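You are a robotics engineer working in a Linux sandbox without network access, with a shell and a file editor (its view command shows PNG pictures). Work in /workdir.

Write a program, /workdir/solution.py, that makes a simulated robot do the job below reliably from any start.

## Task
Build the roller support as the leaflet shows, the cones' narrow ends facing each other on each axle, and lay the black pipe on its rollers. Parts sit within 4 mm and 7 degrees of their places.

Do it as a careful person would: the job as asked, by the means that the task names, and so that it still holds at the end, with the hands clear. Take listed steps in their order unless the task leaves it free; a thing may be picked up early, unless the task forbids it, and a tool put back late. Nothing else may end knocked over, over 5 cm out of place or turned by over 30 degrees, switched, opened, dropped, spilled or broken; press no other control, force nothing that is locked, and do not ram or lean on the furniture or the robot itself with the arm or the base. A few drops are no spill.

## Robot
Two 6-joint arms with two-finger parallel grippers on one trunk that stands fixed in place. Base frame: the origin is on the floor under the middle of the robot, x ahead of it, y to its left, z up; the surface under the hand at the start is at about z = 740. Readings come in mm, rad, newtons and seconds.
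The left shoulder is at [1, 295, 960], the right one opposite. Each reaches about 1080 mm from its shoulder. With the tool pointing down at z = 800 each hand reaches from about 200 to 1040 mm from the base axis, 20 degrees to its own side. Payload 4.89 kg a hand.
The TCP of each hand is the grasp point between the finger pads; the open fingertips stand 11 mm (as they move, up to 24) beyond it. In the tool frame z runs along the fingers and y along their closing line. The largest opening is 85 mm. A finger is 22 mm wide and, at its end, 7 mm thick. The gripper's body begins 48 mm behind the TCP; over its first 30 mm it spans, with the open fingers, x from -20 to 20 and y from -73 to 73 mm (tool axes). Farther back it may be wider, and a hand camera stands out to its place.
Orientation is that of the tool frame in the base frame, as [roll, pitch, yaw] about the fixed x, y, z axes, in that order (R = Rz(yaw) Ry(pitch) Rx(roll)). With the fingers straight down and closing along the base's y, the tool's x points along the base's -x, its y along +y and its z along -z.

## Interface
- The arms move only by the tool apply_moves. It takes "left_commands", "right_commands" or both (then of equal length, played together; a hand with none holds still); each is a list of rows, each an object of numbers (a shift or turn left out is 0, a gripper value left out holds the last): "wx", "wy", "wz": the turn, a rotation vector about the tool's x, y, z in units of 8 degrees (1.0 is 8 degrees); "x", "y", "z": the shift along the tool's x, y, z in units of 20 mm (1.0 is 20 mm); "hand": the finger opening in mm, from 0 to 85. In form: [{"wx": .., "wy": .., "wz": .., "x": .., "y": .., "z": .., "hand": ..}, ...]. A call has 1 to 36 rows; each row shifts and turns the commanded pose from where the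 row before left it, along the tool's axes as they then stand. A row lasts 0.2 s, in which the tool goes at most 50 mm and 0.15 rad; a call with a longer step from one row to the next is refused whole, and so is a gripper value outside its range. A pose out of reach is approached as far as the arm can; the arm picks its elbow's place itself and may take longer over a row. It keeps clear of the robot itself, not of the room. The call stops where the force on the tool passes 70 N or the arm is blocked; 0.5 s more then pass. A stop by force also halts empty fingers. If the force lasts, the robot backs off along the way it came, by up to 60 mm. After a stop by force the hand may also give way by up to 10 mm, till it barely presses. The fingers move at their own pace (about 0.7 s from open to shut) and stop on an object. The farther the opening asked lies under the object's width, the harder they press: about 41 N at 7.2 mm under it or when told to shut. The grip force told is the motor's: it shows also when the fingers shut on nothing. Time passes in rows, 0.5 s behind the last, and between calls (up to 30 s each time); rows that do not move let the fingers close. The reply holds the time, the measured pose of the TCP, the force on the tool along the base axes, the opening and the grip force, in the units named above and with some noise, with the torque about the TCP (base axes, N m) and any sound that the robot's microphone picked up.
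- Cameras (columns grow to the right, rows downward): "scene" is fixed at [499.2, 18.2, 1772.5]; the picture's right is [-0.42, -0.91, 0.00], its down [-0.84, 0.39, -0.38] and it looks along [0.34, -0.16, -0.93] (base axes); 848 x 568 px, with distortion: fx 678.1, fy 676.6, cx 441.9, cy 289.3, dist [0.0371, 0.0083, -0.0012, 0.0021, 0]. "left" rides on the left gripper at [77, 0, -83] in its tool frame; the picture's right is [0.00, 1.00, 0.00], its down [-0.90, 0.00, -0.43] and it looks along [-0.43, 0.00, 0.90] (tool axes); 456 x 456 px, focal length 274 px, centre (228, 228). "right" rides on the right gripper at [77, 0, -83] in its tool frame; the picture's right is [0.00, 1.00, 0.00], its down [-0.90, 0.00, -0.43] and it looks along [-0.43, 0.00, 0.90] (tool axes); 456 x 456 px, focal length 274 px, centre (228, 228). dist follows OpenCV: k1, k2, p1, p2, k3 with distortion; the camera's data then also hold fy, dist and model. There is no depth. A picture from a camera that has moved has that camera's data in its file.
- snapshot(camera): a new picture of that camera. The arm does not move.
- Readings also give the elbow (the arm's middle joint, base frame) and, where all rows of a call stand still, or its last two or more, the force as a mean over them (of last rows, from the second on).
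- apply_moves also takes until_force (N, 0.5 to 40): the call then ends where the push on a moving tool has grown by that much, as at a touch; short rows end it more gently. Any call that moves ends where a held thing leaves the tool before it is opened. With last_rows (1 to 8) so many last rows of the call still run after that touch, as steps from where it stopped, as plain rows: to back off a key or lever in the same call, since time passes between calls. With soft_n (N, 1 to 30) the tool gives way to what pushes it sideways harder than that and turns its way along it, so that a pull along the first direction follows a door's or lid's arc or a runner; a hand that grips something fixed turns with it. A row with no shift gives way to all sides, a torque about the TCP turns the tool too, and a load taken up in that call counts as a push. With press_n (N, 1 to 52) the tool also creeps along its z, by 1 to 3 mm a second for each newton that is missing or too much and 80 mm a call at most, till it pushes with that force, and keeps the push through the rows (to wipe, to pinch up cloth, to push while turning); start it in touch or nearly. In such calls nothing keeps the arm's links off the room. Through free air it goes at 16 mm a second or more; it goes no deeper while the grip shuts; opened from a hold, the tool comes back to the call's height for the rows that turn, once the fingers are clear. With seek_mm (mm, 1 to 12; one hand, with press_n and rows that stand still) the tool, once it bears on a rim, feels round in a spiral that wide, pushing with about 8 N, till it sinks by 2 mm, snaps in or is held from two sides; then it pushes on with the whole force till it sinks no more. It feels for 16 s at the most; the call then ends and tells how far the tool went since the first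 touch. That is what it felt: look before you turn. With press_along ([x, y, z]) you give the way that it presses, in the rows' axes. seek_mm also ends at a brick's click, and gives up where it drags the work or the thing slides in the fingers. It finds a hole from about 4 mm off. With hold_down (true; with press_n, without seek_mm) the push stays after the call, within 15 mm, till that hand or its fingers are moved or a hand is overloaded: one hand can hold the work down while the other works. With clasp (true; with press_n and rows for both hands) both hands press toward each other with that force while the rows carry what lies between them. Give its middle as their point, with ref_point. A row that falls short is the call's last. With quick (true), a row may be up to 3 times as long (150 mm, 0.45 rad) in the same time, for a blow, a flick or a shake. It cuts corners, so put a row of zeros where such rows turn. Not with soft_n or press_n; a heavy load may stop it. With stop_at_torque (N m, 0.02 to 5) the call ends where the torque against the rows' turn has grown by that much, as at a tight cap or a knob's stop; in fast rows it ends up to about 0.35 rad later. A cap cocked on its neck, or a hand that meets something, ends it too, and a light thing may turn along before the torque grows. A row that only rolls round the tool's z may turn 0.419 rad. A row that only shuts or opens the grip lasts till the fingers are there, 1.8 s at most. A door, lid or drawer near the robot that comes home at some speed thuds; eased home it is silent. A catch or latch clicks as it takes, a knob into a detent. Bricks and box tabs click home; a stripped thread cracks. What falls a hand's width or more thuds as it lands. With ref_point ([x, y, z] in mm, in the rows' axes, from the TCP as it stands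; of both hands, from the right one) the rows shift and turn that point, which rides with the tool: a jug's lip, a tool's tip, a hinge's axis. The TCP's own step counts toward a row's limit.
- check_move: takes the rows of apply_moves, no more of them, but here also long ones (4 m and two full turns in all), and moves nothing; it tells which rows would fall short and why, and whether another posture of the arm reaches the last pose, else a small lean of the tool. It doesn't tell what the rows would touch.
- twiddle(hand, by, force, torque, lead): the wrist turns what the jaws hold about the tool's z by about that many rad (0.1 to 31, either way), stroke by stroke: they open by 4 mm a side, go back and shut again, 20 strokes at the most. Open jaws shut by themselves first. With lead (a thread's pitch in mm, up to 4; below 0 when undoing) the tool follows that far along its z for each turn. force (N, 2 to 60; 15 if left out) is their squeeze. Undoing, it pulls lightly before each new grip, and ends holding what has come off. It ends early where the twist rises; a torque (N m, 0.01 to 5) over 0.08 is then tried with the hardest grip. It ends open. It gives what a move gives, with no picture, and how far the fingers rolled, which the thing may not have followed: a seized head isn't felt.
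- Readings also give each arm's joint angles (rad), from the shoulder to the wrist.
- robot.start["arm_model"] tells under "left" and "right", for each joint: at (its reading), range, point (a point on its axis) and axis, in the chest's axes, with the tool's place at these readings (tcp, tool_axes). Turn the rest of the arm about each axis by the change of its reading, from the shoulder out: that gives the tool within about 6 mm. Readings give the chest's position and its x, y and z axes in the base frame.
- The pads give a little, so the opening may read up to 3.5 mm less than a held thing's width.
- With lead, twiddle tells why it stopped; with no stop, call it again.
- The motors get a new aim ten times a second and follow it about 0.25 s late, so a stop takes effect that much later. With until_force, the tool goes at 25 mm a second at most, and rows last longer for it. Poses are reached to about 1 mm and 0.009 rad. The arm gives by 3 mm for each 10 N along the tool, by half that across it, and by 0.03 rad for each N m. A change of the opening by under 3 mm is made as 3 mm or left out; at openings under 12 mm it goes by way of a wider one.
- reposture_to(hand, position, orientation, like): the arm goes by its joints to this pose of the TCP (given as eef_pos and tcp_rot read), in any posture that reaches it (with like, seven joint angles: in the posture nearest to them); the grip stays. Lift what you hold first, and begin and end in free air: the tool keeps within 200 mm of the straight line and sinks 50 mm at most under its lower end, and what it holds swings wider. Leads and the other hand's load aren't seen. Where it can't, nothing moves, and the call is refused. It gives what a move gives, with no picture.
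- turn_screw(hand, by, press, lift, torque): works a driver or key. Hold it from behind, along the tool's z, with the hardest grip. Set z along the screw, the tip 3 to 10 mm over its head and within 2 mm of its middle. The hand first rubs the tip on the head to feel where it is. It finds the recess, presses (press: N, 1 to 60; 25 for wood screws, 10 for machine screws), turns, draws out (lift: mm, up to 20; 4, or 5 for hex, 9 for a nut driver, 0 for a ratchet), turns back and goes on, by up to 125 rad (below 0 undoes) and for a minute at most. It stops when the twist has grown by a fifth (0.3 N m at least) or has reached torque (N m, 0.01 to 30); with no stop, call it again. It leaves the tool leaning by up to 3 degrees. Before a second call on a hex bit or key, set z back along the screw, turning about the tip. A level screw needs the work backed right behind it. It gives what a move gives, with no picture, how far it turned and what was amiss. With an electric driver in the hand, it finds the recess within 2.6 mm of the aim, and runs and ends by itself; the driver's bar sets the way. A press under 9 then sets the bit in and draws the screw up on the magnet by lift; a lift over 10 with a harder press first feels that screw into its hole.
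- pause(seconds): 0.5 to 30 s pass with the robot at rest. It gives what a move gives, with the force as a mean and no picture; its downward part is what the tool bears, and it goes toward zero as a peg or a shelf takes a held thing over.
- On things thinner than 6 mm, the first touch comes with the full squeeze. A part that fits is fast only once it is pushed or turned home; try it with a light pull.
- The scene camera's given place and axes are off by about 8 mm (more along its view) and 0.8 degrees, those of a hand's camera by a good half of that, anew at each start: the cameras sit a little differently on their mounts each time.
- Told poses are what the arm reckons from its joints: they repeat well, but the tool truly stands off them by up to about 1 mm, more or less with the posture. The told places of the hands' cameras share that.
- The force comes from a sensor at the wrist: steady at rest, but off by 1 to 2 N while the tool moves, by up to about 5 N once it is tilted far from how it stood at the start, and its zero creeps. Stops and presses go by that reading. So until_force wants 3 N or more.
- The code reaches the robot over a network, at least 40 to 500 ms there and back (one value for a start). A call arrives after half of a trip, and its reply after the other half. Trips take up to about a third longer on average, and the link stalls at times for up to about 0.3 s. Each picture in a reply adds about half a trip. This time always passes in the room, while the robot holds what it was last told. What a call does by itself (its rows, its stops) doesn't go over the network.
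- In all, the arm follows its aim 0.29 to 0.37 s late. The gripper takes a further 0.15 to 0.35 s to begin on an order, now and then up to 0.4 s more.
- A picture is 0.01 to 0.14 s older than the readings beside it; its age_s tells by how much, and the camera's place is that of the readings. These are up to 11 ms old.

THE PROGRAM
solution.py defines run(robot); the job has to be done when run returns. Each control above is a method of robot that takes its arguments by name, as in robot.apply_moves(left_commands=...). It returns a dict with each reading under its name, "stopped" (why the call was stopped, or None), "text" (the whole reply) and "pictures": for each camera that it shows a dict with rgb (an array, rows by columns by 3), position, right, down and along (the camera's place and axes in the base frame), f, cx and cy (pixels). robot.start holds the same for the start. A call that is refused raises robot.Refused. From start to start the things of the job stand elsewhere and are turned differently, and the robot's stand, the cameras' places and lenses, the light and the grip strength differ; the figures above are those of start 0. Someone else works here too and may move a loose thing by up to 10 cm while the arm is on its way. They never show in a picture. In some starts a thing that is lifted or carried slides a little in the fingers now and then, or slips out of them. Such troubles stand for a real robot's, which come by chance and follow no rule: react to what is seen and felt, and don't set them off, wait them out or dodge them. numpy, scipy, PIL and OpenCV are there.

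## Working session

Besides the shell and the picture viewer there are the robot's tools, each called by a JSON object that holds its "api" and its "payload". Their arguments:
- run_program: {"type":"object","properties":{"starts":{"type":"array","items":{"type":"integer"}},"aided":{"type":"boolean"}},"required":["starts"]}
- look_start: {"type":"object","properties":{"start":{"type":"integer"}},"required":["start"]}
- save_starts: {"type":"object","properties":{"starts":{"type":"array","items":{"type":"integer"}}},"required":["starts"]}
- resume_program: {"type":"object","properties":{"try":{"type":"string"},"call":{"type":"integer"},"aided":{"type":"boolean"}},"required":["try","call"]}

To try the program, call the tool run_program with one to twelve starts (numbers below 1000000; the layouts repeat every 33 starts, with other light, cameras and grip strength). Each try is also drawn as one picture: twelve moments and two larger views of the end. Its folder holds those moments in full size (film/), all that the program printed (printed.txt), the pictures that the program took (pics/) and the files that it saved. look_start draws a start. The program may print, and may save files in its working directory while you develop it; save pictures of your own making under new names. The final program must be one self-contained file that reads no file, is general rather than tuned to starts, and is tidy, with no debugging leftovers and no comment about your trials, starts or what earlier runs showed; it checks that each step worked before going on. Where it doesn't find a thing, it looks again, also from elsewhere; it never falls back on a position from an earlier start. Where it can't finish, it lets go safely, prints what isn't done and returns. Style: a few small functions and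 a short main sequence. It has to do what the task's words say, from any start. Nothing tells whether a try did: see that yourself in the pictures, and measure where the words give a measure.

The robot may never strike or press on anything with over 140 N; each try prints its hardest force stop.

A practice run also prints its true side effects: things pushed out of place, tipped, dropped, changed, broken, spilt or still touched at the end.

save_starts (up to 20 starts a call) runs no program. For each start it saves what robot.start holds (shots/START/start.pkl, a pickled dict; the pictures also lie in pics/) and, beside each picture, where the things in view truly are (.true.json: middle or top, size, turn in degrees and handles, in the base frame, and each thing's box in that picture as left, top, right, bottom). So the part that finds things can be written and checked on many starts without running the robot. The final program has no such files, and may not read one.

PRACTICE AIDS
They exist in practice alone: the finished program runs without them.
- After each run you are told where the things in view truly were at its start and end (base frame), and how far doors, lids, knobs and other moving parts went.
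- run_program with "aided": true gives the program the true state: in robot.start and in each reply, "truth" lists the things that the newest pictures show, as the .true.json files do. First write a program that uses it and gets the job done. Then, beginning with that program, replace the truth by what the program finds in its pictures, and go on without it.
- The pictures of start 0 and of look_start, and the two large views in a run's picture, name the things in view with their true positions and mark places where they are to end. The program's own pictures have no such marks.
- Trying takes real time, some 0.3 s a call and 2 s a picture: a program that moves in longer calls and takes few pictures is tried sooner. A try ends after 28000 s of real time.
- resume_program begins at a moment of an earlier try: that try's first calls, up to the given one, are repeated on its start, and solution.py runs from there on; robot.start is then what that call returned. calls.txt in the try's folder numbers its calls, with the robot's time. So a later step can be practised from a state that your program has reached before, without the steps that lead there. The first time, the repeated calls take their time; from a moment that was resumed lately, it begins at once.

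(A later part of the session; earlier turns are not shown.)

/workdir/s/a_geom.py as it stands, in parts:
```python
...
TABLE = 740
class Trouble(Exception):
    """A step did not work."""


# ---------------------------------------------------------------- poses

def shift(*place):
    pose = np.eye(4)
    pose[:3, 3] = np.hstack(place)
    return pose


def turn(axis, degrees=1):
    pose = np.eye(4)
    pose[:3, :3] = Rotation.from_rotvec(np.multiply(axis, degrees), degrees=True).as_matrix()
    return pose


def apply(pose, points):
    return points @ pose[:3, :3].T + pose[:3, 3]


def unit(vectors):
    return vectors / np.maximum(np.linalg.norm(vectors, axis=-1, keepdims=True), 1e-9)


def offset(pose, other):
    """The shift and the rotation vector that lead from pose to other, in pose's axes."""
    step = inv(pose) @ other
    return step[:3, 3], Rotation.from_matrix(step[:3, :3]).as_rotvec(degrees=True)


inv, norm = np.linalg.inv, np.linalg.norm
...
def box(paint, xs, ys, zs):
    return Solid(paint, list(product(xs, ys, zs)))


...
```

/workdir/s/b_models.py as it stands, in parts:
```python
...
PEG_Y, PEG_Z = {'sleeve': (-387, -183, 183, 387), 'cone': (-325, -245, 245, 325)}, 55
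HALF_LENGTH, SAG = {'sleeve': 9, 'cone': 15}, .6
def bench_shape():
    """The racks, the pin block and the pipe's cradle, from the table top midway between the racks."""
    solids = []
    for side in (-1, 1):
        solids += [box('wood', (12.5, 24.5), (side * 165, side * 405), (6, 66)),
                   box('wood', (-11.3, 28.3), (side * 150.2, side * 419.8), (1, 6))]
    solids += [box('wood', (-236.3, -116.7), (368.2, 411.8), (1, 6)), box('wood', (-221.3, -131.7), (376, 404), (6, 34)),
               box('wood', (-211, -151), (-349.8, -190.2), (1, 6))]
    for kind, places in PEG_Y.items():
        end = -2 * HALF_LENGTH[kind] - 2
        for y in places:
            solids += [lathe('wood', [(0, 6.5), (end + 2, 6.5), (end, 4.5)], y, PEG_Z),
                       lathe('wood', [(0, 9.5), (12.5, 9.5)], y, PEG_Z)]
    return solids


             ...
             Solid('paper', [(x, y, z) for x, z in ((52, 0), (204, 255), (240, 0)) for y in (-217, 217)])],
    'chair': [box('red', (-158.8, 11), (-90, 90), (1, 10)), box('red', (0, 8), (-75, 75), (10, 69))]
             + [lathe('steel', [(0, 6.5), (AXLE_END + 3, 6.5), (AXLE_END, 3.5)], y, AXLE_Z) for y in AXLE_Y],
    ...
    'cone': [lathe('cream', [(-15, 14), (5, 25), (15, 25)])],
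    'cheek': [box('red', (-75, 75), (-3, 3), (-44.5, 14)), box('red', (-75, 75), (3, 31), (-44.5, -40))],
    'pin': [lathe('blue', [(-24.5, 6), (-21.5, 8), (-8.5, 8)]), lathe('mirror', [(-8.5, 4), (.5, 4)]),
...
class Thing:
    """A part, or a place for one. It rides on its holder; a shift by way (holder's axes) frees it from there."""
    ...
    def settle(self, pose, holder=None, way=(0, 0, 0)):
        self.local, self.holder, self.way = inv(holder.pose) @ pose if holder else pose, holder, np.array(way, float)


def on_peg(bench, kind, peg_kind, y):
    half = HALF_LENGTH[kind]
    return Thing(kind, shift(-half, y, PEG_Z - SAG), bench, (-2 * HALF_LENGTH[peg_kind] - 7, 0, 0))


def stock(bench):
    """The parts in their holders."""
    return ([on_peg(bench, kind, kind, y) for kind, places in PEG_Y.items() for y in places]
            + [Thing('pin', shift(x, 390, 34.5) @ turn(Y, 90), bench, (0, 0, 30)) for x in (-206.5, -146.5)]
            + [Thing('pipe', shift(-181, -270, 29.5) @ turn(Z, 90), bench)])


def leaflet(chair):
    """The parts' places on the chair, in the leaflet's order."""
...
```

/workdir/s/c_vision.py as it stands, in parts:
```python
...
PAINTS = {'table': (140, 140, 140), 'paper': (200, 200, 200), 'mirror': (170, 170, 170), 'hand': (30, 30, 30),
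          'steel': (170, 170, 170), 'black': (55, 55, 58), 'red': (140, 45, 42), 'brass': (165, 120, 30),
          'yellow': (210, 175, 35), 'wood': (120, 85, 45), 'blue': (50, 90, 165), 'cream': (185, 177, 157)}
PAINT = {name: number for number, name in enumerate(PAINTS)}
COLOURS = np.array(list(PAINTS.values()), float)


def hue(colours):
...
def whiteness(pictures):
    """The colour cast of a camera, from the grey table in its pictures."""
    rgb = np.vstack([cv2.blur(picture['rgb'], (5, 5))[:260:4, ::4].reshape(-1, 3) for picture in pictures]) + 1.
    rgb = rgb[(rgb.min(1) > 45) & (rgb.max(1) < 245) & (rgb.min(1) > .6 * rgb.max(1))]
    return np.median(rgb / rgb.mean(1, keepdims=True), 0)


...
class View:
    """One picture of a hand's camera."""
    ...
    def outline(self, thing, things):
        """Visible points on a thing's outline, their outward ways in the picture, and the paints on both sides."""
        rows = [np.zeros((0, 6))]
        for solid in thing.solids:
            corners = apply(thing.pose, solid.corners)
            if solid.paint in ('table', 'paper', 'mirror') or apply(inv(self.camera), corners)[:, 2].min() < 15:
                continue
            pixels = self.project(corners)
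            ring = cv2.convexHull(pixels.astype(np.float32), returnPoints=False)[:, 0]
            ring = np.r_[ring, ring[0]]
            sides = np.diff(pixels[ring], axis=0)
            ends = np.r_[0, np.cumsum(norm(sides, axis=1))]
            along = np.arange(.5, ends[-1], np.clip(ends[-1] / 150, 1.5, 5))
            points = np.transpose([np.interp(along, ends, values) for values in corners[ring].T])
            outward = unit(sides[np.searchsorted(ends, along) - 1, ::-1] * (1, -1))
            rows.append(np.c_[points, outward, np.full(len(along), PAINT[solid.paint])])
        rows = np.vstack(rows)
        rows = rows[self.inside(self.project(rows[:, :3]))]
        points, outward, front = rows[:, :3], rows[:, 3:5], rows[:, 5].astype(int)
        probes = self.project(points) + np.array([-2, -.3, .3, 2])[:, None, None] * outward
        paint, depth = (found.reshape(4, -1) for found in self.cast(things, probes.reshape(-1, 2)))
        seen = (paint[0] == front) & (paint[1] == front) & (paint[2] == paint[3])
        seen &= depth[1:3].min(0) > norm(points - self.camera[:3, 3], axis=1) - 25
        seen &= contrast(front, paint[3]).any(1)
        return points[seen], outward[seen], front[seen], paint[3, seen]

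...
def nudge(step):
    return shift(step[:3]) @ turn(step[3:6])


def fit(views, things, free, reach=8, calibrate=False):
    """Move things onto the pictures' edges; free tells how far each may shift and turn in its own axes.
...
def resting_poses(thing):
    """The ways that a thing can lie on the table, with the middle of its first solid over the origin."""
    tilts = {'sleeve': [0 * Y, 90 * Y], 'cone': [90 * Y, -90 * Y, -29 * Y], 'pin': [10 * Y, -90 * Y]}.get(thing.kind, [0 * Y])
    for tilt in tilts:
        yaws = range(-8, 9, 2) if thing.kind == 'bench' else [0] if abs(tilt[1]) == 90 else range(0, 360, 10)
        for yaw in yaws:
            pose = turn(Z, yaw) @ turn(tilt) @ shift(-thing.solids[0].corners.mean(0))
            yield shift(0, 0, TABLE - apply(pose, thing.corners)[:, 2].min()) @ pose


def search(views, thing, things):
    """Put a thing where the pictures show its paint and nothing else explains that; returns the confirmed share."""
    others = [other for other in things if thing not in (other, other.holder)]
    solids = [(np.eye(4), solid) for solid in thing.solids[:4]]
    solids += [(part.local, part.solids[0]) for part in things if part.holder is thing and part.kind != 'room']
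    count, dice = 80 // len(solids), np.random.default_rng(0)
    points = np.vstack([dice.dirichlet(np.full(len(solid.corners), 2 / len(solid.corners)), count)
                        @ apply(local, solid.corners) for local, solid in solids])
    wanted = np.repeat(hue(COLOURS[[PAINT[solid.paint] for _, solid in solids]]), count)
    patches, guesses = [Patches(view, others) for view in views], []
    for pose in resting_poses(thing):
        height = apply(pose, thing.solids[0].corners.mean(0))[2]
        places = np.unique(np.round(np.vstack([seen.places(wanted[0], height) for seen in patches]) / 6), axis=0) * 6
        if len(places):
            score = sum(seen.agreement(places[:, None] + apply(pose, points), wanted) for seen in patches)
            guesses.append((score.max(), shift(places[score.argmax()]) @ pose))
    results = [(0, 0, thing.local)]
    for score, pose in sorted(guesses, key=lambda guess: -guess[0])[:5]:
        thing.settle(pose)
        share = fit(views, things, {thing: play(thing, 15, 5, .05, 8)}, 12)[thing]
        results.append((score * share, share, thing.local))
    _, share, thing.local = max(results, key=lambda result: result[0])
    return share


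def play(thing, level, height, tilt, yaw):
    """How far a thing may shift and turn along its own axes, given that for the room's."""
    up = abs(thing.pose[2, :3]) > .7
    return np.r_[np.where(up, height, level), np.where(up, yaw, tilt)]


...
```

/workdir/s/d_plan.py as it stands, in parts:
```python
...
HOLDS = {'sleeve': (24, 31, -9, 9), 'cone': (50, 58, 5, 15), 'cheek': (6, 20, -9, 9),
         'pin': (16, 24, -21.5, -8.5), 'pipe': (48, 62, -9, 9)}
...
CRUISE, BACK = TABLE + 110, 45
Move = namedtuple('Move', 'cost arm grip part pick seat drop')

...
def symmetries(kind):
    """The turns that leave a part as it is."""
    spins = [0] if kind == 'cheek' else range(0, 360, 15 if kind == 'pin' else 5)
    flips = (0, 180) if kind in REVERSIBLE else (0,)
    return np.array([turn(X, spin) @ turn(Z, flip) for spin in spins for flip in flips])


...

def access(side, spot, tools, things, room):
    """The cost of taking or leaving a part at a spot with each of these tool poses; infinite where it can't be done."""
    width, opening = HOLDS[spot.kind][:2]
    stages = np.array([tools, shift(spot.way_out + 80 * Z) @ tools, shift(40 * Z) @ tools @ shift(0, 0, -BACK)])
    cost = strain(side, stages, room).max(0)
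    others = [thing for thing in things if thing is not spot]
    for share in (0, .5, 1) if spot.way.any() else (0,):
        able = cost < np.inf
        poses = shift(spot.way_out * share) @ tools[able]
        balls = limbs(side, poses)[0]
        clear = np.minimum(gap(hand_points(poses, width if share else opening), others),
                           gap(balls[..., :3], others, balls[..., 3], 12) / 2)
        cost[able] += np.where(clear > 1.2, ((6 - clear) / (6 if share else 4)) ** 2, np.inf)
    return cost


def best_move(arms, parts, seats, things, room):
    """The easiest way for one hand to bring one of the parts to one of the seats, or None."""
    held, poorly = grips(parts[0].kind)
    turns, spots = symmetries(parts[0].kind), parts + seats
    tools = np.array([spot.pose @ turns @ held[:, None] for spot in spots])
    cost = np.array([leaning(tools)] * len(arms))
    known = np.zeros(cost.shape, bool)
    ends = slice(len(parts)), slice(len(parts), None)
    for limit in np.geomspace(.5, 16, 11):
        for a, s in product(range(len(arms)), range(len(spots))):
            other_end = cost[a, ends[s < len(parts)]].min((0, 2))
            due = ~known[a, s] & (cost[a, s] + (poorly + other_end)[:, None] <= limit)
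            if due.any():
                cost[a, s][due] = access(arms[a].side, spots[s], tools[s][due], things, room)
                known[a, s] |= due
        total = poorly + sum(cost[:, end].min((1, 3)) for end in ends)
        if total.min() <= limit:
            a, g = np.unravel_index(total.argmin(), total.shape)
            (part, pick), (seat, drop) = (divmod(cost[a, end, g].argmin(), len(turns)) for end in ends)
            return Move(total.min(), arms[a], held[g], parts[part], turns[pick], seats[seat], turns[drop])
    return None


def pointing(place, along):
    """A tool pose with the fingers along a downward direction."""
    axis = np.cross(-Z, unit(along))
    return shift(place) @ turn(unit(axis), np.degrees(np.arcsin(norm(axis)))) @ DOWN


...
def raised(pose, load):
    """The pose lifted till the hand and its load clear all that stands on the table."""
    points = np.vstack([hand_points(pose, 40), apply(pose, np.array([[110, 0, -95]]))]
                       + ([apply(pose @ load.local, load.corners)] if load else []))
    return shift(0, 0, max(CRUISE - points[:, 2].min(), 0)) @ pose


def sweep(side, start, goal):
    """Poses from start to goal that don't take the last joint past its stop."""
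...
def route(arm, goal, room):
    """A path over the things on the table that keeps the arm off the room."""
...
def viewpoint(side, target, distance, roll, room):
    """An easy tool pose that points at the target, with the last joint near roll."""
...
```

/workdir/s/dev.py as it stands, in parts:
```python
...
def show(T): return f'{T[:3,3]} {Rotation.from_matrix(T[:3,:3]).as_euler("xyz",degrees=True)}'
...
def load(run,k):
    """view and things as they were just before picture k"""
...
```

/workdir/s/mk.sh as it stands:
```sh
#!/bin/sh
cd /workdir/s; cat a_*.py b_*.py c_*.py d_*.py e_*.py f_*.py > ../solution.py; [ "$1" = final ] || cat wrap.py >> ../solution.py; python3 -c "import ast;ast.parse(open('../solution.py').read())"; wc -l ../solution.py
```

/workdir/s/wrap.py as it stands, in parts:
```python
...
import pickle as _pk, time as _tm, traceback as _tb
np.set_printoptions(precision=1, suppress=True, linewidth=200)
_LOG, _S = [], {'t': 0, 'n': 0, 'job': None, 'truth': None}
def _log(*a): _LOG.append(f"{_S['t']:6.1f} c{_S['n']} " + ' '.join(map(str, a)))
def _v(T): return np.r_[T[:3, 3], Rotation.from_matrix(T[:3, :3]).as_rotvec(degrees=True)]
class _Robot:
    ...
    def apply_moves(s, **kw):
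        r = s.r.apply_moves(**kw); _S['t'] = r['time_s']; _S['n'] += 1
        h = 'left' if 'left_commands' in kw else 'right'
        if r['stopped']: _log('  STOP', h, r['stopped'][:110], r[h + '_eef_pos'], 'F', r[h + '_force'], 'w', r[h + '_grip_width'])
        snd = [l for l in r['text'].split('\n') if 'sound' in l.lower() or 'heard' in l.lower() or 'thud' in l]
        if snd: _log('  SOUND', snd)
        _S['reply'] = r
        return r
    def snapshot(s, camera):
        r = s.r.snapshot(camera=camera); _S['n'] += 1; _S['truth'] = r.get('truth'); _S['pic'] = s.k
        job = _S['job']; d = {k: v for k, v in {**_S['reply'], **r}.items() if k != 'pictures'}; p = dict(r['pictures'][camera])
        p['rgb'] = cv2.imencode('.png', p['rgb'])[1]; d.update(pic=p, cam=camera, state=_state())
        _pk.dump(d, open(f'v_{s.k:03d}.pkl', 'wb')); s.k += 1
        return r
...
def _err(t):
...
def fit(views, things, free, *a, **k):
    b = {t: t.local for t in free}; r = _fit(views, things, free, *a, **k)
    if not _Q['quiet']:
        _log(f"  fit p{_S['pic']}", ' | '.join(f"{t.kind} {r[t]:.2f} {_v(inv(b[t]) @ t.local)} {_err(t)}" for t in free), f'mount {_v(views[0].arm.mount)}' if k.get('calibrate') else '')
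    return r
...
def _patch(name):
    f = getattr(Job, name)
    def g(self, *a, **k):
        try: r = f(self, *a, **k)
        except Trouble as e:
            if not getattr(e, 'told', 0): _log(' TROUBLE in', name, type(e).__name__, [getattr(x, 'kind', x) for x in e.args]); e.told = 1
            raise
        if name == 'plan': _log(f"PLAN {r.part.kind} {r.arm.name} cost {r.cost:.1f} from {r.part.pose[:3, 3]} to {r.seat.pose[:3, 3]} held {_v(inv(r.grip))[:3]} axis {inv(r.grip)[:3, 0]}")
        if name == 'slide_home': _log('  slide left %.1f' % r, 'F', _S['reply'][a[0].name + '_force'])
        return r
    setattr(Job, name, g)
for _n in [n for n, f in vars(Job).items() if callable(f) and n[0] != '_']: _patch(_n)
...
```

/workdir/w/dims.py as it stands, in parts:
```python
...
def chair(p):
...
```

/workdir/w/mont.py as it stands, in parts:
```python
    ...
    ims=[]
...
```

```bash
cd /workdir/s; python3 - <<'EOF'
import re
def sub(f,a,b,n=1):
    s=open(f).read(); assert s.count(a)>=1,(f,a); open(f,'w').write(s.replace(a,b) if n==0 else s.replace(a,b,n))
sub('a_geom.py','''    """A step did not work."""
''','''    """A step did not work."""


class Missing(Trouble):
    """A thing is not where it was."""

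    def __init__(self, thing):
        super().__init__(f'the {thing.kind} is not where it was')
        self.thing = thing
''')
sub('c_vision.py','def search(views, thing, things):','def search(views, thing, things, height=FIRM):')
sub('c_vision.py','''        height = apply(pose, thing.solids[0].corners.mean(0))[2]
        places = np.unique(np.round(np.vstack([seen.places(wanted[0], height) for seen in patches]) / 6), axis=0) * 6''','''        level = apply(pose, thing.solids[0].corners.mean(0))[2]
        places = np.unique(np.round(np.vstack([seen.places(wanted[0], level) for seen in patches]) / 6), axis=0) * 6''')
sub('c_vision.py','play(thing, 15, 5, .05, 8)','play(thing, 15, height, FIRM, 8)')
sub('c_vision.py','''COLOURS = np.array(list(PAINTS.values()), float)
''','''COLOURS = np.array(list(PAINTS.values()), float)
FIRM = 1e-3
''')
sub('c_vision.py','''            yield shift(0, 0, TABLE - apply(pose, thing.corners)[:, 2].min()) @ pose''','''            yield shift(0, 0, TABLE - apply(pose, thing.corners)[:, 2].min()) @ pose''')
sub('b_models.py','(1, 6))]\n    solids += [box(\'wood\', (-236.3, -116.7), (368.2, 411.8), (1, 6))','(0, 6))]\n    solids += [box(\'wood\', (-236.3, -116.7), (368.2, 411.8), (0, 6))')
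sub('b_models.py','(-349.8, -190.2), (1, 6))','(-349.8, -190.2), (0, 6))')
sub('b_models.py','(-90, 90), (1, 10))','(-90, 90), (0, 10))')
sub('b_models.py',"box('red', (-75, 75), (-3, 3), (-44.5, 14)), box('red', (-75, 75), (3, 31), (-44.5, -40))","box('red', (-75, 75), (-3, 3), (-45, 14)), box('red', (-75, 75), (3, 31), (-45, -40))")
sub('d_plan.py','def access(side, spot, tools, things, room):','def access(side, spot, tools, things, room, margin=1.2):')
sub('d_plan.py','np.where(clear > 1.2,','np.where(clear > margin,')
sub('d_plan.py','''def pointing(place, along):''','''def best_drop(arm, seat, things, room):
    """The turn of a seat at which an arm leaves its load most easily, the way it holds it now, or None."""
    turns, others = symmetries(seat.kind), [thing for thing in things if thing is not arm.load]
    costs = access(arm.side, seat, seat.pose @ turns @ inv(arm.load.local), others, room, 0)
    return turns[costs.argmin()] if costs.min() < np.inf else None


def pointing(place, along):''')
sub('d_plan.py',"'cost arm grip part pick seat drop'","'cost arm grip part pick seat'")
sub('d_plan.py','''            (part, pick), (seat, drop) = (divmod(cost[a, end, g].argmin(), len(turns)) for end in ends)
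            return Move(total.min(), arms[a], held[g], parts[part], turns[pick], seats[seat], turns[drop])''','''            (part, pick), (seat, _) = (divmod(cost[a, end, g].argmin(), len(turns)) for end in ends)
            return Move(total.min(), arms[a], held[g], parts[part], turns[pick], seats[seat])''')
EOF
cat > e_arm.py <<'EOF'
# ---------------------------------------------------------------- moving

class Arm:
    def __init__(self, robot, name):
        self.robot, self.name, self.side = robot, name, 1 if name == 'left' else -1
        self.mount, self.white, self.load, self.parked = np.eye(4), None, None, False
        self.read(robot.start)
        self.aim = self.pose

    def read(self, reply):
        self.pose = shift(reply[f'{self.name}_eef_pos'])
        self.pose[:3, :3] = Rotation.from_euler('xyz', reply[f'{self.name}_tcp_rot']).as_matrix()
        self.opening = reply[f'{self.name}_grip_width']

    def picture(self):
        return self.robot.snapshot(camera=self.name)['pictures'][self.name]

    def look(self):
        return View(self, self.picture())

    def send(self, rows, goal, **options):
        """Play rows that lead to goal; returns whether they ran to their end."""
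        for first in range(0, len(rows), 36):
            reply = self.robot.apply_moves(**{f'{self.name}_commands': rows[first:first + 36]}, **options)
            self.read(reply)
            if reply['stopped']:
                break
        miss, twist = offset(goal, self.pose)
        arrived, soft = not reply['stopped'] and norm(miss) < 3 and norm(twist) < 2, 'soft_n' in options
        self.aim = goal @ nudge(.3 * np.r_[miss, twist]) if arrived and not soft else self.pose
        if self.load and (self.opening < 2 or 'left the tool' in (reply['stopped'] or '')):
            raise Missing(self.unload())
        return arrived or soft and not reply['stopped']

    def move(self, *goals, step=45, opening=None, **options):
        rows, pose = [], self.aim
        for goal in goals:
            way, twist = offset(pose, goal)
            count = int(max(norm(way) / step, norm(twist) / 8.3)) + 1
            for done in range(count):
                values = np.r_[turn(twist, -done / count)[:3, :3] @ way / 20, twist / 8] / count
                rows.append(dict(zip(('x', 'y', 'z', 'wx', 'wy', 'wz'), values.tolist())))
            pose = goal
        if opening is not None:
            rows[0]['hand'] = opening
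        self.parked = False
        return self.send(rows + [{'x': 0}] * ('soft_n' not in options), pose, **options)

    def feel(self, way, step, force):
        """Go straight, giving way sideways, till the force stops it; returns whether the way was free."""
        return self.move(shift(way) @ self.aim, step=step, until_force=force, soft_n=2)

    def grip(self, opening):
        self.send([{'hand': opening}, {'x': 0}], self.aim)

    def unload(self, holder=None, way=(0, 0, 0)):
        part, self.load = self.load, None
        part.settle(part.pose, holder, way)
        return part

    def withdraw(self):
        """Take the empty hand up and away from the work."""
        if raised(self.aim, None)[2, 3] > self.aim[2, 3] + 1:
            self.move(self.aim @ shift(0, 0, -BACK), step=15)
        self.move(raised(self.aim, None), opening=85)


EOF
cat > f_job.py <<'EOF'
# ---------------------------------------------------------------- the job

class Job:
    def __init__(self, robot):
        self.arms = self.left, self.right = Arm(robot, 'left'), Arm(robot, 'right')
        self.bench, self.chair, cheek = (Thing(kind, np.eye(4)) for kind in ('bench', 'chair', 'cheek'))
        self.room = Thing('room', np.eye(4), self.bench)
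        self.parts, self.seats = stock(self.bench) + [cheek], leaflet(self.chair)
        self.things, self.fitted = [], {}

    # -- getting about

    def park(self, arm):
        if not arm.parked:
            rest = pointing((400, 340 * arm.side, 1000), -Z)
            path = route(arm, rest, self.room)[1] if self.things else sweep(arm.side, arm.aim, rest)
            arm.parked = arm.move(*path, opening=85)

    def travel(self, arm, goal):
        self.park(self.left if arm is self.right else self.right)
        cost, path = route(arm, goal, self.room)
        if cost == np.inf or not arm.move(*path):
            raise Trouble('the arm did not get through')

    def views(self, arm, targets):
        """Pictures from the given targets, distances and angles of the last joint, as far as they are in reach."""
        pictures = []
        for target, distance, roll in targets:
            pose = viewpoint(arm.side, target, distance, roll, self.room)
            if pose is not None:
                self.travel(arm, pose)
                pictures.append(arm.look())
        return pictures

    # -- finding things

    def find_bench(self):
        arm, views = self.right, []
        self.park(self.left)
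        self.things += [self.bench, self.room] + self.parts[:-1]
        for y in (-150, -320, 20):
            arm.move(*sweep(arm.side, arm.aim, pointing((640, y, 1040), (.25, 0, -1))), opening=85)
            picture = arm.picture()
            arm.white = whiteness([picture])
            views.append(View(arm, picture))
            if search(views, self.bench, self.things, height=5) > .3:
                self.bench.local[2, 3] = TABLE
                return views
        raise Trouble('the racks were not found')

    def survey(self):
        views = self.find_bench()
        views += self.views(self.right, [(apply(self.bench.pose, np.array([-60, y, 0])), 280, 0) for y in (-250, 270)])
        self.calibrate(views)
        for thing in (self.chair, self.parts[-1]):
            self.things.append(thing)
            if search(views, thing, self.things) < .3:
                self.find_again(self.right, thing)
        middle = apply(self.chair.pose, np.array([-70, 0, 30]))
        views += self.views(self.right, [(middle, 150, roll) for roll in (-130, -10, 110)])
        self.calibrate(views)
        self.left.white = self.right.white
        spots = [((-150, 270, 20), -110), ((-40, 250, 30), 0), ((-100, 150, 30), 110)]
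        views = self.views(self.left, [(apply(self.bench.pose, np.array(spot)), 170, roll) for spot, roll in spots])
        self.left.white = self.right.white * whiteness([{'rgb': view.rgb} for view in views])
        for view in views:
            view.rgb *= self.right.white / self.left.white
        self.calibrate(views)

    def calibrate(self, views):
        for reach in (16, 4):
            free = {thing: play(thing, 3, FIRM, FIRM, 1) for thing in self.things if not thing.holder}
            shares = fit(views, self.things, free, reach, calibrate=True)
        if shares[self.bench] < .3:
            raise Trouble(f'the {views[0].arm.name} camera could not be calibrated')

    def freedom(self, thing, moved):
        """How far a thing, and what holds it, may be from where it is believed to be, if it has moved or not."""
        if thing is self.bench:
            return {thing: play(thing, 1, FIRM, FIRM, FIRM)}
        if thing.holder is None:
            return {thing: play(thing, 8, FIRM, FIRM, 5) if moved else play(thing, .5, FIRM, FIRM, .2)}
        if thing.holder in self.arms:
            return {thing: [4, FIRM, 4, FIRM, 6, FIRM] if moved else [.2, FIRM, .2, FIRM, .2, FIRM]}
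        return {thing: [4, .3, .3, FIRM, .5, .5], **self.freedom(thing.holder, moved)}

    def measure(self, view, thing):
        """Correct a thing's pose by a picture."""
        results = []
        for moved in (False, True):
            free = self.freedom(thing, moved)
            before = {other: other.local for other in free}
            share = fit([view], self.things, free, 14 if moved else 5)[thing]
            results.append((share - .08 * moved, {other: other.local for other in free}))
            for other in free:
                other.local = before[other]
        share, poses = max(results, key=lambda result: result[0])
        if share < .25:
            raise Missing(thing)
        for other in poses:
            other.local = poses[other]

    def find_again(self, arm, thing):
        views, last = [], thing.pose[:3, 3] * (1, 1, 0) + TABLE * Z
        for target in [last] + [apply(self.bench.pose, np.array([-80, y, 0])) for y in (0, -260, 260)]:
            views += self.views(arm, [(target, 230, roll) for roll in (-50, 40)])
            if views and search(views, thing, self.things) > .3:
                return
        raise Trouble(f'the {thing.kind} is lost')

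    # -- handling

    def take(self, move):
        arm, part = move.arm, move.part
        width, opening = HOLDS[part.kind][:2]
        self.travel(arm, raised(part.pose @ move.pick @ move.grip @ shift(0, 0, -BACK), None))
        self.measure(arm.look(), part)
        tool, way = part.pose @ move.pick @ move.grip, part.way_out
        arm.move(tool @ shift(0, 0, -BACK), opening=opening)
        reached = arm.move(tool, step=5, until_force=10)
        if reached:
            arm.grip(0)
        if not reached or abs(arm.opening - width + 1) > 3:
            arm.grip(opening)
            raise Trouble(f'the fingers missed the {part.kind}')
        part.settle(part.pose @ move.pick, arm)
        part.local[1, 3], arm.load = 0, part
        if not arm.move(shift(way) @ arm.aim, step=8):
            raise Trouble(f'the {part.kind} did not come free')

    def slide_home(self, arm, seat):
        """Feel the load in along a seat's way, slowly where it enters and where it ends; returns what is left."""
        out = unit(seat.way_out)

        def left():
            return (arm.load.pose - seat.pose)[:3, 3] @ out

        for mark, step, force in ((max(norm(seat.way) - 15, 4), 1.5, 15), (4, 4.5, 15), (-2, 1, 7)):
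            if left() > mark + 1 and not arm.feel(out * (mark - left()), step, force):
                break
        return left()

    def put(self, arm, seat):
        part = arm.load
        for _ in range(3):
            drop = best_drop(arm, seat, self.things, self.room)
            if drop is None:
                break

            def entry():
                return shift(seat.way_out) @ seat.pose @ drop @ inv(part.local)

            self.travel(arm, raised(entry(), part))
            view = arm.look()
            for thing in (part, seat.holder):
                self.measure(view, thing)
            if arm.move(raised(entry(), part), entry(), step=5, until_force=8):
                self.measure(arm.look(), part)
                if norm(offset(arm.aim, entry())[0]) > .7:
                    arm.move(entry(), step=5, until_force=8)
                if self.slide_home(arm, seat) < 3:
                    return self.let_go(arm, seat)
                arm.move(shift(seat.way_out * np.dot(seat.way_out, (entry() - arm.aim)[:3, 3]) / norm(seat.way) ** 2) @ arm.aim, step=8)
        raise Trouble(f'the {part.kind} did not go home')

    def let_go(self, arm, seat):
        part = arm.unload(seat.holder, seat.way)
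        arm.grip(HOLDS[part.kind][1])
        arm.withdraw()
        self.measure(arm.look(), part)

    def stopovers(self, kind):
        """Free places to hand a part from one hand to the other, those that both reach best first."""
        if kind in HALF_LENGTH:
            spots = [on_peg(self.bench, kind, peg, y) for peg, places in PEG_Y.items() for y in places]
            spots = [spot for spot in spots if all(norm((spot.pose - part.pose)[:3, 3]) > 30 for part in self.parts)]
        else:
            spots = []
        return sorted(spots, key=lambda spot: abs(spot.pose[1, 3]))

    def plan(self, seat):
        """The next move towards filling a seat."""
        parts = [part for part in self.parts if part.kind == seat.kind and part not in self.fitted.values()]
        direct = best_move(self.arms, parts, [seat], self.things, self.room)
        best, cost = direct, direct.cost if direct else np.inf
        for spot in self.stopovers(seat.kind)[:4] if cost > 7 else []:
            first = best_move(self.arms, parts, [spot], self.things, self.room)
            second = first and best_move(self.arms, [spot], [seat], self.things, self.room)
            if second and max(first.cost, second.cost) + 1 < cost:
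                best, cost = first, max(first.cost, second.cost) + 1
        if not best:
            raise Trouble(f'no hand can bring a {seat.kind}')
        return best

    def fill(self, seat):
        for _ in range(5):
            move = self.plan(seat)
            try:
                self.take(move)
                self.put(move.arm, move.seat)
                if move.seat is seat:
                    self.fitted[seat] = move.part
                    return
            except Trouble as trouble:
                if move.arm.load:
                    raise
                move.arm.withdraw()
                if isinstance(trouble, Missing):
                    self.find_again(move.arm, trouble.thing)
        raise Trouble(f'a {seat.kind} could not be fitted')


def run(robot):
    job = Job(robot)
    try:
        job.survey()
        for seat in job.seats:
            job.fill(seat)
    except Trouble as trouble:
        print('Not done:', trouble)
    for arm in job.arms:
        if not arm.load:
            job.park(arm)


EOF
python3 - <<'EOF'
s=open('/workdir/s/wrap.py').read()
s=s.replace("""        if name == 'slide_home': _log('  slide left %.1f' % r, 'F', _S['reply'][a[0].name + '_force'])""","""        if name == 'slide_home': _log('  slide left %.1f' % r, 'F', _S['reply'][a[0].name + '_force'], 'off', a[1].holder.pose[:3, :3].T @ (a[0].load.pose - a[1].pose)[:3, 3] if a[1].holder else '', 'axis', a[1].pose[:3, :3].T @ a[0].load.pose[:3, 0])""")
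s=s.replace("""    def g(self, *a, **k):
        try: r = f(self, *a, **k)
""","""    def g(self, *a, **k):
        if name == 'measure': _Q['all'] = []; _Q['quiet'] += 1; b = a[1].pose; bl = a[1].local
        try:
            try: r = f(self, *a, **k)
            finally:
                if name == 'measure':
                    _Q['quiet'] -= 1; t = a[1]
                    _log(f"  see p{_S['pic']} {t.kind}{' HELD' if t.holder in self.arms else ''}", ' '.join(_Q['all']), '->', _v(inv(bl) @ t.local), _err(t))
""")
s=s.replace("""    if not _Q['quiet']:
""","""    t = list(free)[0]; _Q.setdefault('all', []).append(f"{r[t]:.2f}{_v(inv(b[t]) @ t.local)}")
    if not _Q['quiet']:
""")
s=s.replace("np.set_printoptions(precision=1, suppress=True, linewidth=200)","np.set_printoptions(precision=1, suppress=True, linewidth=200, formatter={'float': lambda x: '0' if abs(x) < .05 else f'{x:.1f}'})")
s=s.replace("r['stopped'][:110]","r['stopped'][11:70]")
s=s.replace("[getattr(x, 'kind', x) for x in e.args]","e")
open('/workdir/s/wrap.py','w').write(s)
EOF
./mk.sh
```

```text
985 ../solution.py
```

{"api": "run_program", "payload": {"starts": [0], "aided": true}}

```text
start 0: the program ran to its end; ended at 94 s after 37 calls; force stops 0; side effects: rs base is still touched; rs sleeve1 is still touched; picture: runs/015_start0/film.png
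truly, at the start (base frame, mm): roller chair middle [796.0, -180.0, 774.0], turned -68.0 degrees; spacer sleeve middle [888.0, 247.0, 794.0], turned -90.0 degrees; cone roller middle [881.0, 185.0, 794.0], turned -90.0 degrees; cone roller middle [881.0, 105.0, 794.0], turned -90.0 degrees; spacer sleeve middle [888.0, 43.0, 794.0], turned -90.0 degrees; linch pin middle [690.0, 250.0, 774.0], turned -90.0 degrees; spacer sleeve middle [888.0, -323.0, 794.0], turned -90.0 degrees; cone roller middle [881.0, -385.0, 794.0], turned -90.0 degrees; cone roller middle [881.0, -465.0, 794.0], turned -90.0 degrees; spacer sleeve middle [888.0, -527.0, 794.0], turned -90.0 degrees; linch pin middle [750.0, 250.0, 774.0], turned -90.0 degrees; front cheek middle [755.0, 119.0, 769.0], turned 126.0 degrees; heating pipe middle [716.0, -410.0, 770.0], turned -180.0 degrees
truly, at the end (base frame, mm): roller chair middle [796.0, -180.0, 774.0], turned -68.0 degrees; spacer sleeve middle [888.0, 247.0, 794.0], turned -90.0 degrees; cone roller middle [881.0, 185.0, 794.0], turned -90.0 degrees; cone roller middle [881.0, 105.0, 794.0], turned -90.0 degrees; spacer sleeve middle [888.0, 43.0, 794.0], turned -90.0 degrees; linch pin middle [690.0, 250.0, 774.0], turned -90.0 degrees; spacer sleeve middle [856.0, -103.0, 821.0], turned -68.0 degrees; cone roller middle [881.0, -465.0, 794.0], turned -90.0 degrees; spacer sleeve middle [888.0, -527.0, 794.0], turned -90.0 degrees; linch pin middle [750.0, 250.0, 774.0], turned -90.0 degrees; front cheek middle [755.0, 119.0, 769.0], turned 126.0 degrees; heating pipe middle [716.0, -410.0, 770.0], turned -180.0 degrees; leaflet middle [1042.0, -140.0, 873.0], turned -90.0 degrees
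Not done: the sleeve did not go home
```

```bash
cd /workdir; cat runs/015_start0/log.txt | cut -c1-260; tail -12 runs/015_start0/calls.txt | cut -c1-400
```

```text
   5.6 c3   search p0 bench 0.6090425531914894 [903.4 -139.9 732.8 0 0 0.4]  1.1s
  13.9 c7   fit p2 bench 0.93 [-7.2 -1.1 0 0 0 -0.4]  mount [-2.1 2.1 -9.7 0.5 0.2 0.4]
  13.9 c7   fit p2 bench 0.93 [-0.1 -0.3 0 0 0 0]  mount [-2.4 2.0 -9.8 0.5 0.2 0.4]
  13.9 c7   search p2 chair 0.5425867507886435 [745.7 -200.8 740.0 0 0 -158.4] err[18.4 6.4 0.5] tilt0/0 1.6s
  13.9 c7   search p2 cheek 0.9659863945578231 [743.4 108.8 785.0 0 0 -53.6] err[-0.3 -1.9 0.5] tilt0/0 0.8s
  33.8 c13   fit p5 bench 0.90 [0.2 0.9 0 0 0 0]  | chair 0.63 [-8.3 -0.5 0 0 0 0.1] err[25.9 10.0 0.5] tilt0/0 | cheek 0.96 [-0.7 0.5 0 0 0 0] err[-0.3 -1.0 0.5] tilt0/0 mount [-1.4 2.2 -9.3 0.5 0.2 0.4]
  33.8 c13   fit p5 bench 0.90 [0 0 0 0 0 0]  | chair 0.64 [0 0 0 0 0 0] err[25.9 10.0 0.5] tilt0/0 | cheek 0.96 [0 0 0 0 0 0] err[-0.3 -1.0 0.5] tilt0/0 mount [-1.4 2.2 -9.3 0.5 0.2 0.4]
  57.3 c20   fit p8 bench 0.89 [1.2 -0.6 0 0 0 -0.2]  | chair 0.44 [0.5 0.8 0 0 0 -0.4] err[26.0 8.6 0.5] tilt0/0 | cheek 0.97 [1.2 1.0 0 0 0 -0.1] err[1.2 -1.4 0.5] tilt0/0 mount [0.3 -0.2 -1.9 -0.4 -0.6 0]
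  57.3 c20   fit p8 bench 0.89 [-0.2 -0.1 0 0 0 -0.1]  | chair 0.43 [0.3 -0.2 0 0 0 -0.1] err[25.7 8.6 0.5] tilt0/0 | cheek 0.97 [0 0.1 0 0 0 -0.1] err[1.3 -1.4 0.5] tilt0/0 mount [0.5 -0.2 -1.9 -0.4 -0.6 0.1]
  57.3 c20 PLAN sleeve right cost 2.3 from [887.9 -324.0 794.4] to [743.1 -148.3 795.0] held [6.0 0 12.7] axis [-1.0 0 0]
  69.8 c23   see p9 sleeve 0.68[-0.2 0.1 0 0 0 0.1] 0.68[-0.2 0.1 0 0 0 0.1] -> [-0.2 0.1 0 0 0 0.1] err[-0.6 -0.2 0.4] tilt90/90
  81.0 c29   see p10 sleeve HELD 0.46[0.1 0 0.1 0 0 0] 0.54[1.6 0 -2.0 0 0.4 0] -> [0.1 0 0.1 0 0 0] err[0.3 -0.4 -0.8] tilt90/90
  81.0 c29   see p10 chair 0.47[-0.2 -0.5 0 0 0 0.1] 0.68[5.5 -0.6 0 0 0 0.5] -> [5.5 -0.6 0 0 0 0.5] err[20.1 7.8 0.5] tilt0/0
  84.5 c30   STOP right row 13 (right hand): the force on the tool changed by as mu [861.1, -100.8, 833.3] F [0.3, -1.0, 0.9] w 23.7
  86.1 c32   see p11 sleeve HELD 0.53[0 0 0 0 0 0] 0.60[0.9 0 -1.6 0 -1.3 0] -> [0 0 0 0 0 0] err[-0.2 0.2 -1.0] tilt90/90
  86.1 c32   see p11 chair 0.63[-0.1 -0.2 0 0 0 0] 0.74[-2.1 0 0 0 0 0.1] -> [-2.1 0 0 0 0 0.1] err[22.0 8.7 0.5] tilt0/0
  89.4 c33   STOP right row 13 (right hand): the force on the tool changed by as mu [861.8, -99.9, 833.2] F [0.1, -0.1, 1.2] w 23.7
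  91.0 c35   see p12 sleeve HELD 0.58[-0.1 0 -0.1 0 0 0] 0.65[1.1 0 -2.0 0 -0.3 0] -> [-0.1 0 -0.1 0 0 0] err[0.5 0 -0.5] tilt90/90
  91.0 c35   see p12 chair 0.74[0.7 -0.2 0 0 0 -0.1] 0.73[0.8 0 0 0 0 0] -> [0.7 -0.2 0 0 0 -0.1] err[21.4 8.5 0.5] tilt0/0
  94.3 c36   STOP right row 13 (right hand): the force on the tool changed by as mu [862.0, -100.5, 833.4] F [0.2, -1.1, 1.4] w 23.7
  94.3 c36  TROUBLE in put Trouble the sleeve did not go home
26 76.4 s apply_moves
27 78.2 s apply_moves
28 81.0 s apply_moves
29 81.1 s snapshot
30 84.5 s apply_moves
31 86.1 s apply_moves
32 86.2 s snapshot
33 89.4 s apply_moves
34 91.0 s apply_moves
35 91.0 s snapshot
36 94.3 s apply_moves
37 94.3 s snapshot
```

```bash
cd /workdir/s; python3 - <<'EOF'
def sub(f,a,b,n=1):
    s=open(f).read(); assert s.count(a)>=1,(f,a); open(f,'w').write(s.replace(a,b) if n==0 else s.replace(a,b,n))
sub('c_vision.py','''    results = [(0, 0, thing.local)]
    for score, pose in sorted(guesses, key=lambda guess: -guess[0])[:5]:
        thing.settle(pose)
''','''    results, tried = [(0, 0, thing.local)], []
    for score, pose in sorted(guesses, key=lambda guess: -guess[0]):
        if len(tried) == 6 or any(norm(way) < 30 and norm(twist) < 25 for way, twist in (offset(pose, old) for old in tried)):
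            continue
        tried.append(pose)
        thing.settle(pose)
''')
sub('c_vision.py','results.append((score * share, share, thing.local))','results.append((score * share ** 2, share, thing.local))')
sub('f_job.py','share - .08 * moved','share - .12 * moved')
EOF
cat > t8.py <<'EOF'
exec(open('/workdir/s/dev.py').read())
v,T=load(15,3);V=[]
for k in range(3):
    w,_=load(15,k);w.arm=v.arm;w.rgb=(w.d['pic']['rgb']/v.arm.white).astype(np.float32);V.append(w)
_f=fit
def fit(V,T,free,*a):
    t=list(free)[0];b=show(t.pose);r=_f(V,T,free,*a);print(b,'->',show(t.pose),r[t]);return r
print(search(V,T[-2],T[:-1]),show(T[-2].pose))
EOF
python3 t8.py; ./mk.sh
```

```text
[ 740.56 -199.28  740.  ] [   0.    0. -160.] -> [ 745.72 -200.81  740.  ] [   0.     -0.   -158.44] 0.5425867507886435
[ 862.1 -144.   740. ] [  0.   0. 180.] -> [ 860.52 -153.92  740.  ] [   0.      0.   -171.61] 0.10810810810810811
[ 864.5  -164.61  740.  ] [   0.    0. -130.] -> [ 857.11 -164.28  740.  ] [   0.     -0.   -136.46] 0.09978308026030369
[ 836.   -173.05  740.  ] [  0.   0. 150.] -> [ 840.52 -177.32  740.  ] [ -0.    -0.   148.85] 0.04462474645030426
[ 867.44 -154.72  740.  ] [ 0.  0. 20.] -> [ 864.19 -153.86  740.  ] [ 0.   -0.   21.59] 0.8142076502732241
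[ 828.  -145.9  740. ] [  0.   0. -90.] -> [ 830.26 -146.01  740.  ] [  0.    -0.   -91.44] 0.028192371475953566
0.8142076502732241 [ 864.19 -153.86  740.  ] [ 0.   -0.   21.59]
988 ../solution.py
```

```bash
cd /workdir/s; python3 - <<'EOF'
def sub(f,a,b,n=1):
    s=open(f).read(); assert s.count(a)>=1,(f,a); open(f,'w').write(s.replace(a,b) if n==0 else s.replace(a,b,n))
sub('c_vision.py','''for solid in thing.solids[:4]]''','''for solid in thing.solids[:4] if np.ptp(PAINTS[solid.paint]) > 20]''')
EOF
python3 t8.py; ./mk.sh
```

```text
[ 731.22 -186.83  740.  ] [   0.    0. -170.] -> [ 726.77 -208.16  740.  ] [   0.     -0.   -158.48] 0.5526315789473685
[ 747.39 -221.5   740.  ] [   0.    0. -140.] -> [ 726.9  -208.38  740.  ] [   0.     -0.   -158.38] 0.5510835913312694
[ 760.72 -116.56  740.  ] [  0.   0. 110.] -> [ 769.6  -111.76  740.  ] [  0.     0.   114.84] 0.11940298507462686
[ 754.1 -162.   740. ] [  0.   0. 180.] -> [ 756.93 -196.46  740.  ] [   0.     -0.   -158.49] 0.5523809523809524
[ 791.17 -107.22  740.  ] [  0.   0. 100.] -> [ 777.11 -114.45  740.  ] [  0.    0.  110.6] 0.19407407407407407
[ 833.5  -147.39  740.  ] [ 0.  0. 50.] -> [ 865.71 -154.15  740.  ] [-0.    0.   21.61] 0.7650273224043715
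0.7650273224043715 [ 865.71 -154.15  740.  ] [-0.    0.   21.61]
988 ../solution.py
```

{"api": "run_program", "payload": {"starts": [0], "aided": true}}

```text
start 0: the program ran to its end; ended at 283 s after 119 calls; force stops 0; side effects: rs cone0 is still touched; picture: runs/016_start0/film.png
truly, at the start (base frame, mm): roller chair middle [796.0, -180.0, 774.0], turned -68.0 degrees; spacer sleeve middle [888.0, 247.0, 794.0], turned -90.0 degrees; cone roller middle [881.0, 185.0, 794.0], turned -90.0 degrees; cone roller middle [881.0, 105.0, 794.0], turned -90.0 degrees; spacer sleeve middle [888.0, 43.0, 794.0], turned -90.0 degrees; linch pin middle [690.0, 250.0, 774.0], turned -90.0 degrees; spacer sleeve middle [888.0, -323.0, 794.0], turned -90.0 degrees; cone roller middle [881.0, -385.0, 794.0], turned -90.0 degrees; cone roller middle [881.0, -465.0, 794.0], turned -90.0 degrees; spacer sleeve middle [888.0, -527.0, 794.0], turned -90.0 degrees; linch pin middle [750.0, 250.0, 774.0], turned -90.0 degrees; front cheek middle [755.0, 119.0, 769.0], turned 126.0 degrees; heating pipe middle [716.0, -410.0, 770.0], turned -180.0 degrees
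truly, at the end (base frame, mm): roller chair middle [796.0, -180.0, 774.0], turned -68.0 degrees; spacer sleeve middle [888.0, 247.0, 794.0], turned -90.0 degrees; cone roller middle [715.0, -158.0, 874.0], turned 112.0 degrees; cone roller middle [825.0, -222.0, 794.0], turned 112.0 degrees; linch pin middle [690.0, 250.0, 774.0], turned -90.0 degrees; spacer sleeve middle [875.0, -202.0, 794.0], turned -68.0 degrees; cone roller middle [853.0, -211.0, 794.0], turned -68.0 degrees; cone roller middle [815.0, -118.0, 794.0], turned -68.0 degrees; spacer sleeve middle [888.0, -527.0, 794.0], turned -90.0 degrees; linch pin middle [750.0, 250.0, 774.0], turned -90.0 degrees; heating pipe middle [716.0, -410.0, 770.0], turned -180.0 degrees; leaflet middle [1042.0, -140.0, 873.0], turned -90.0 degrees
Not done: the cone is not where it was
```

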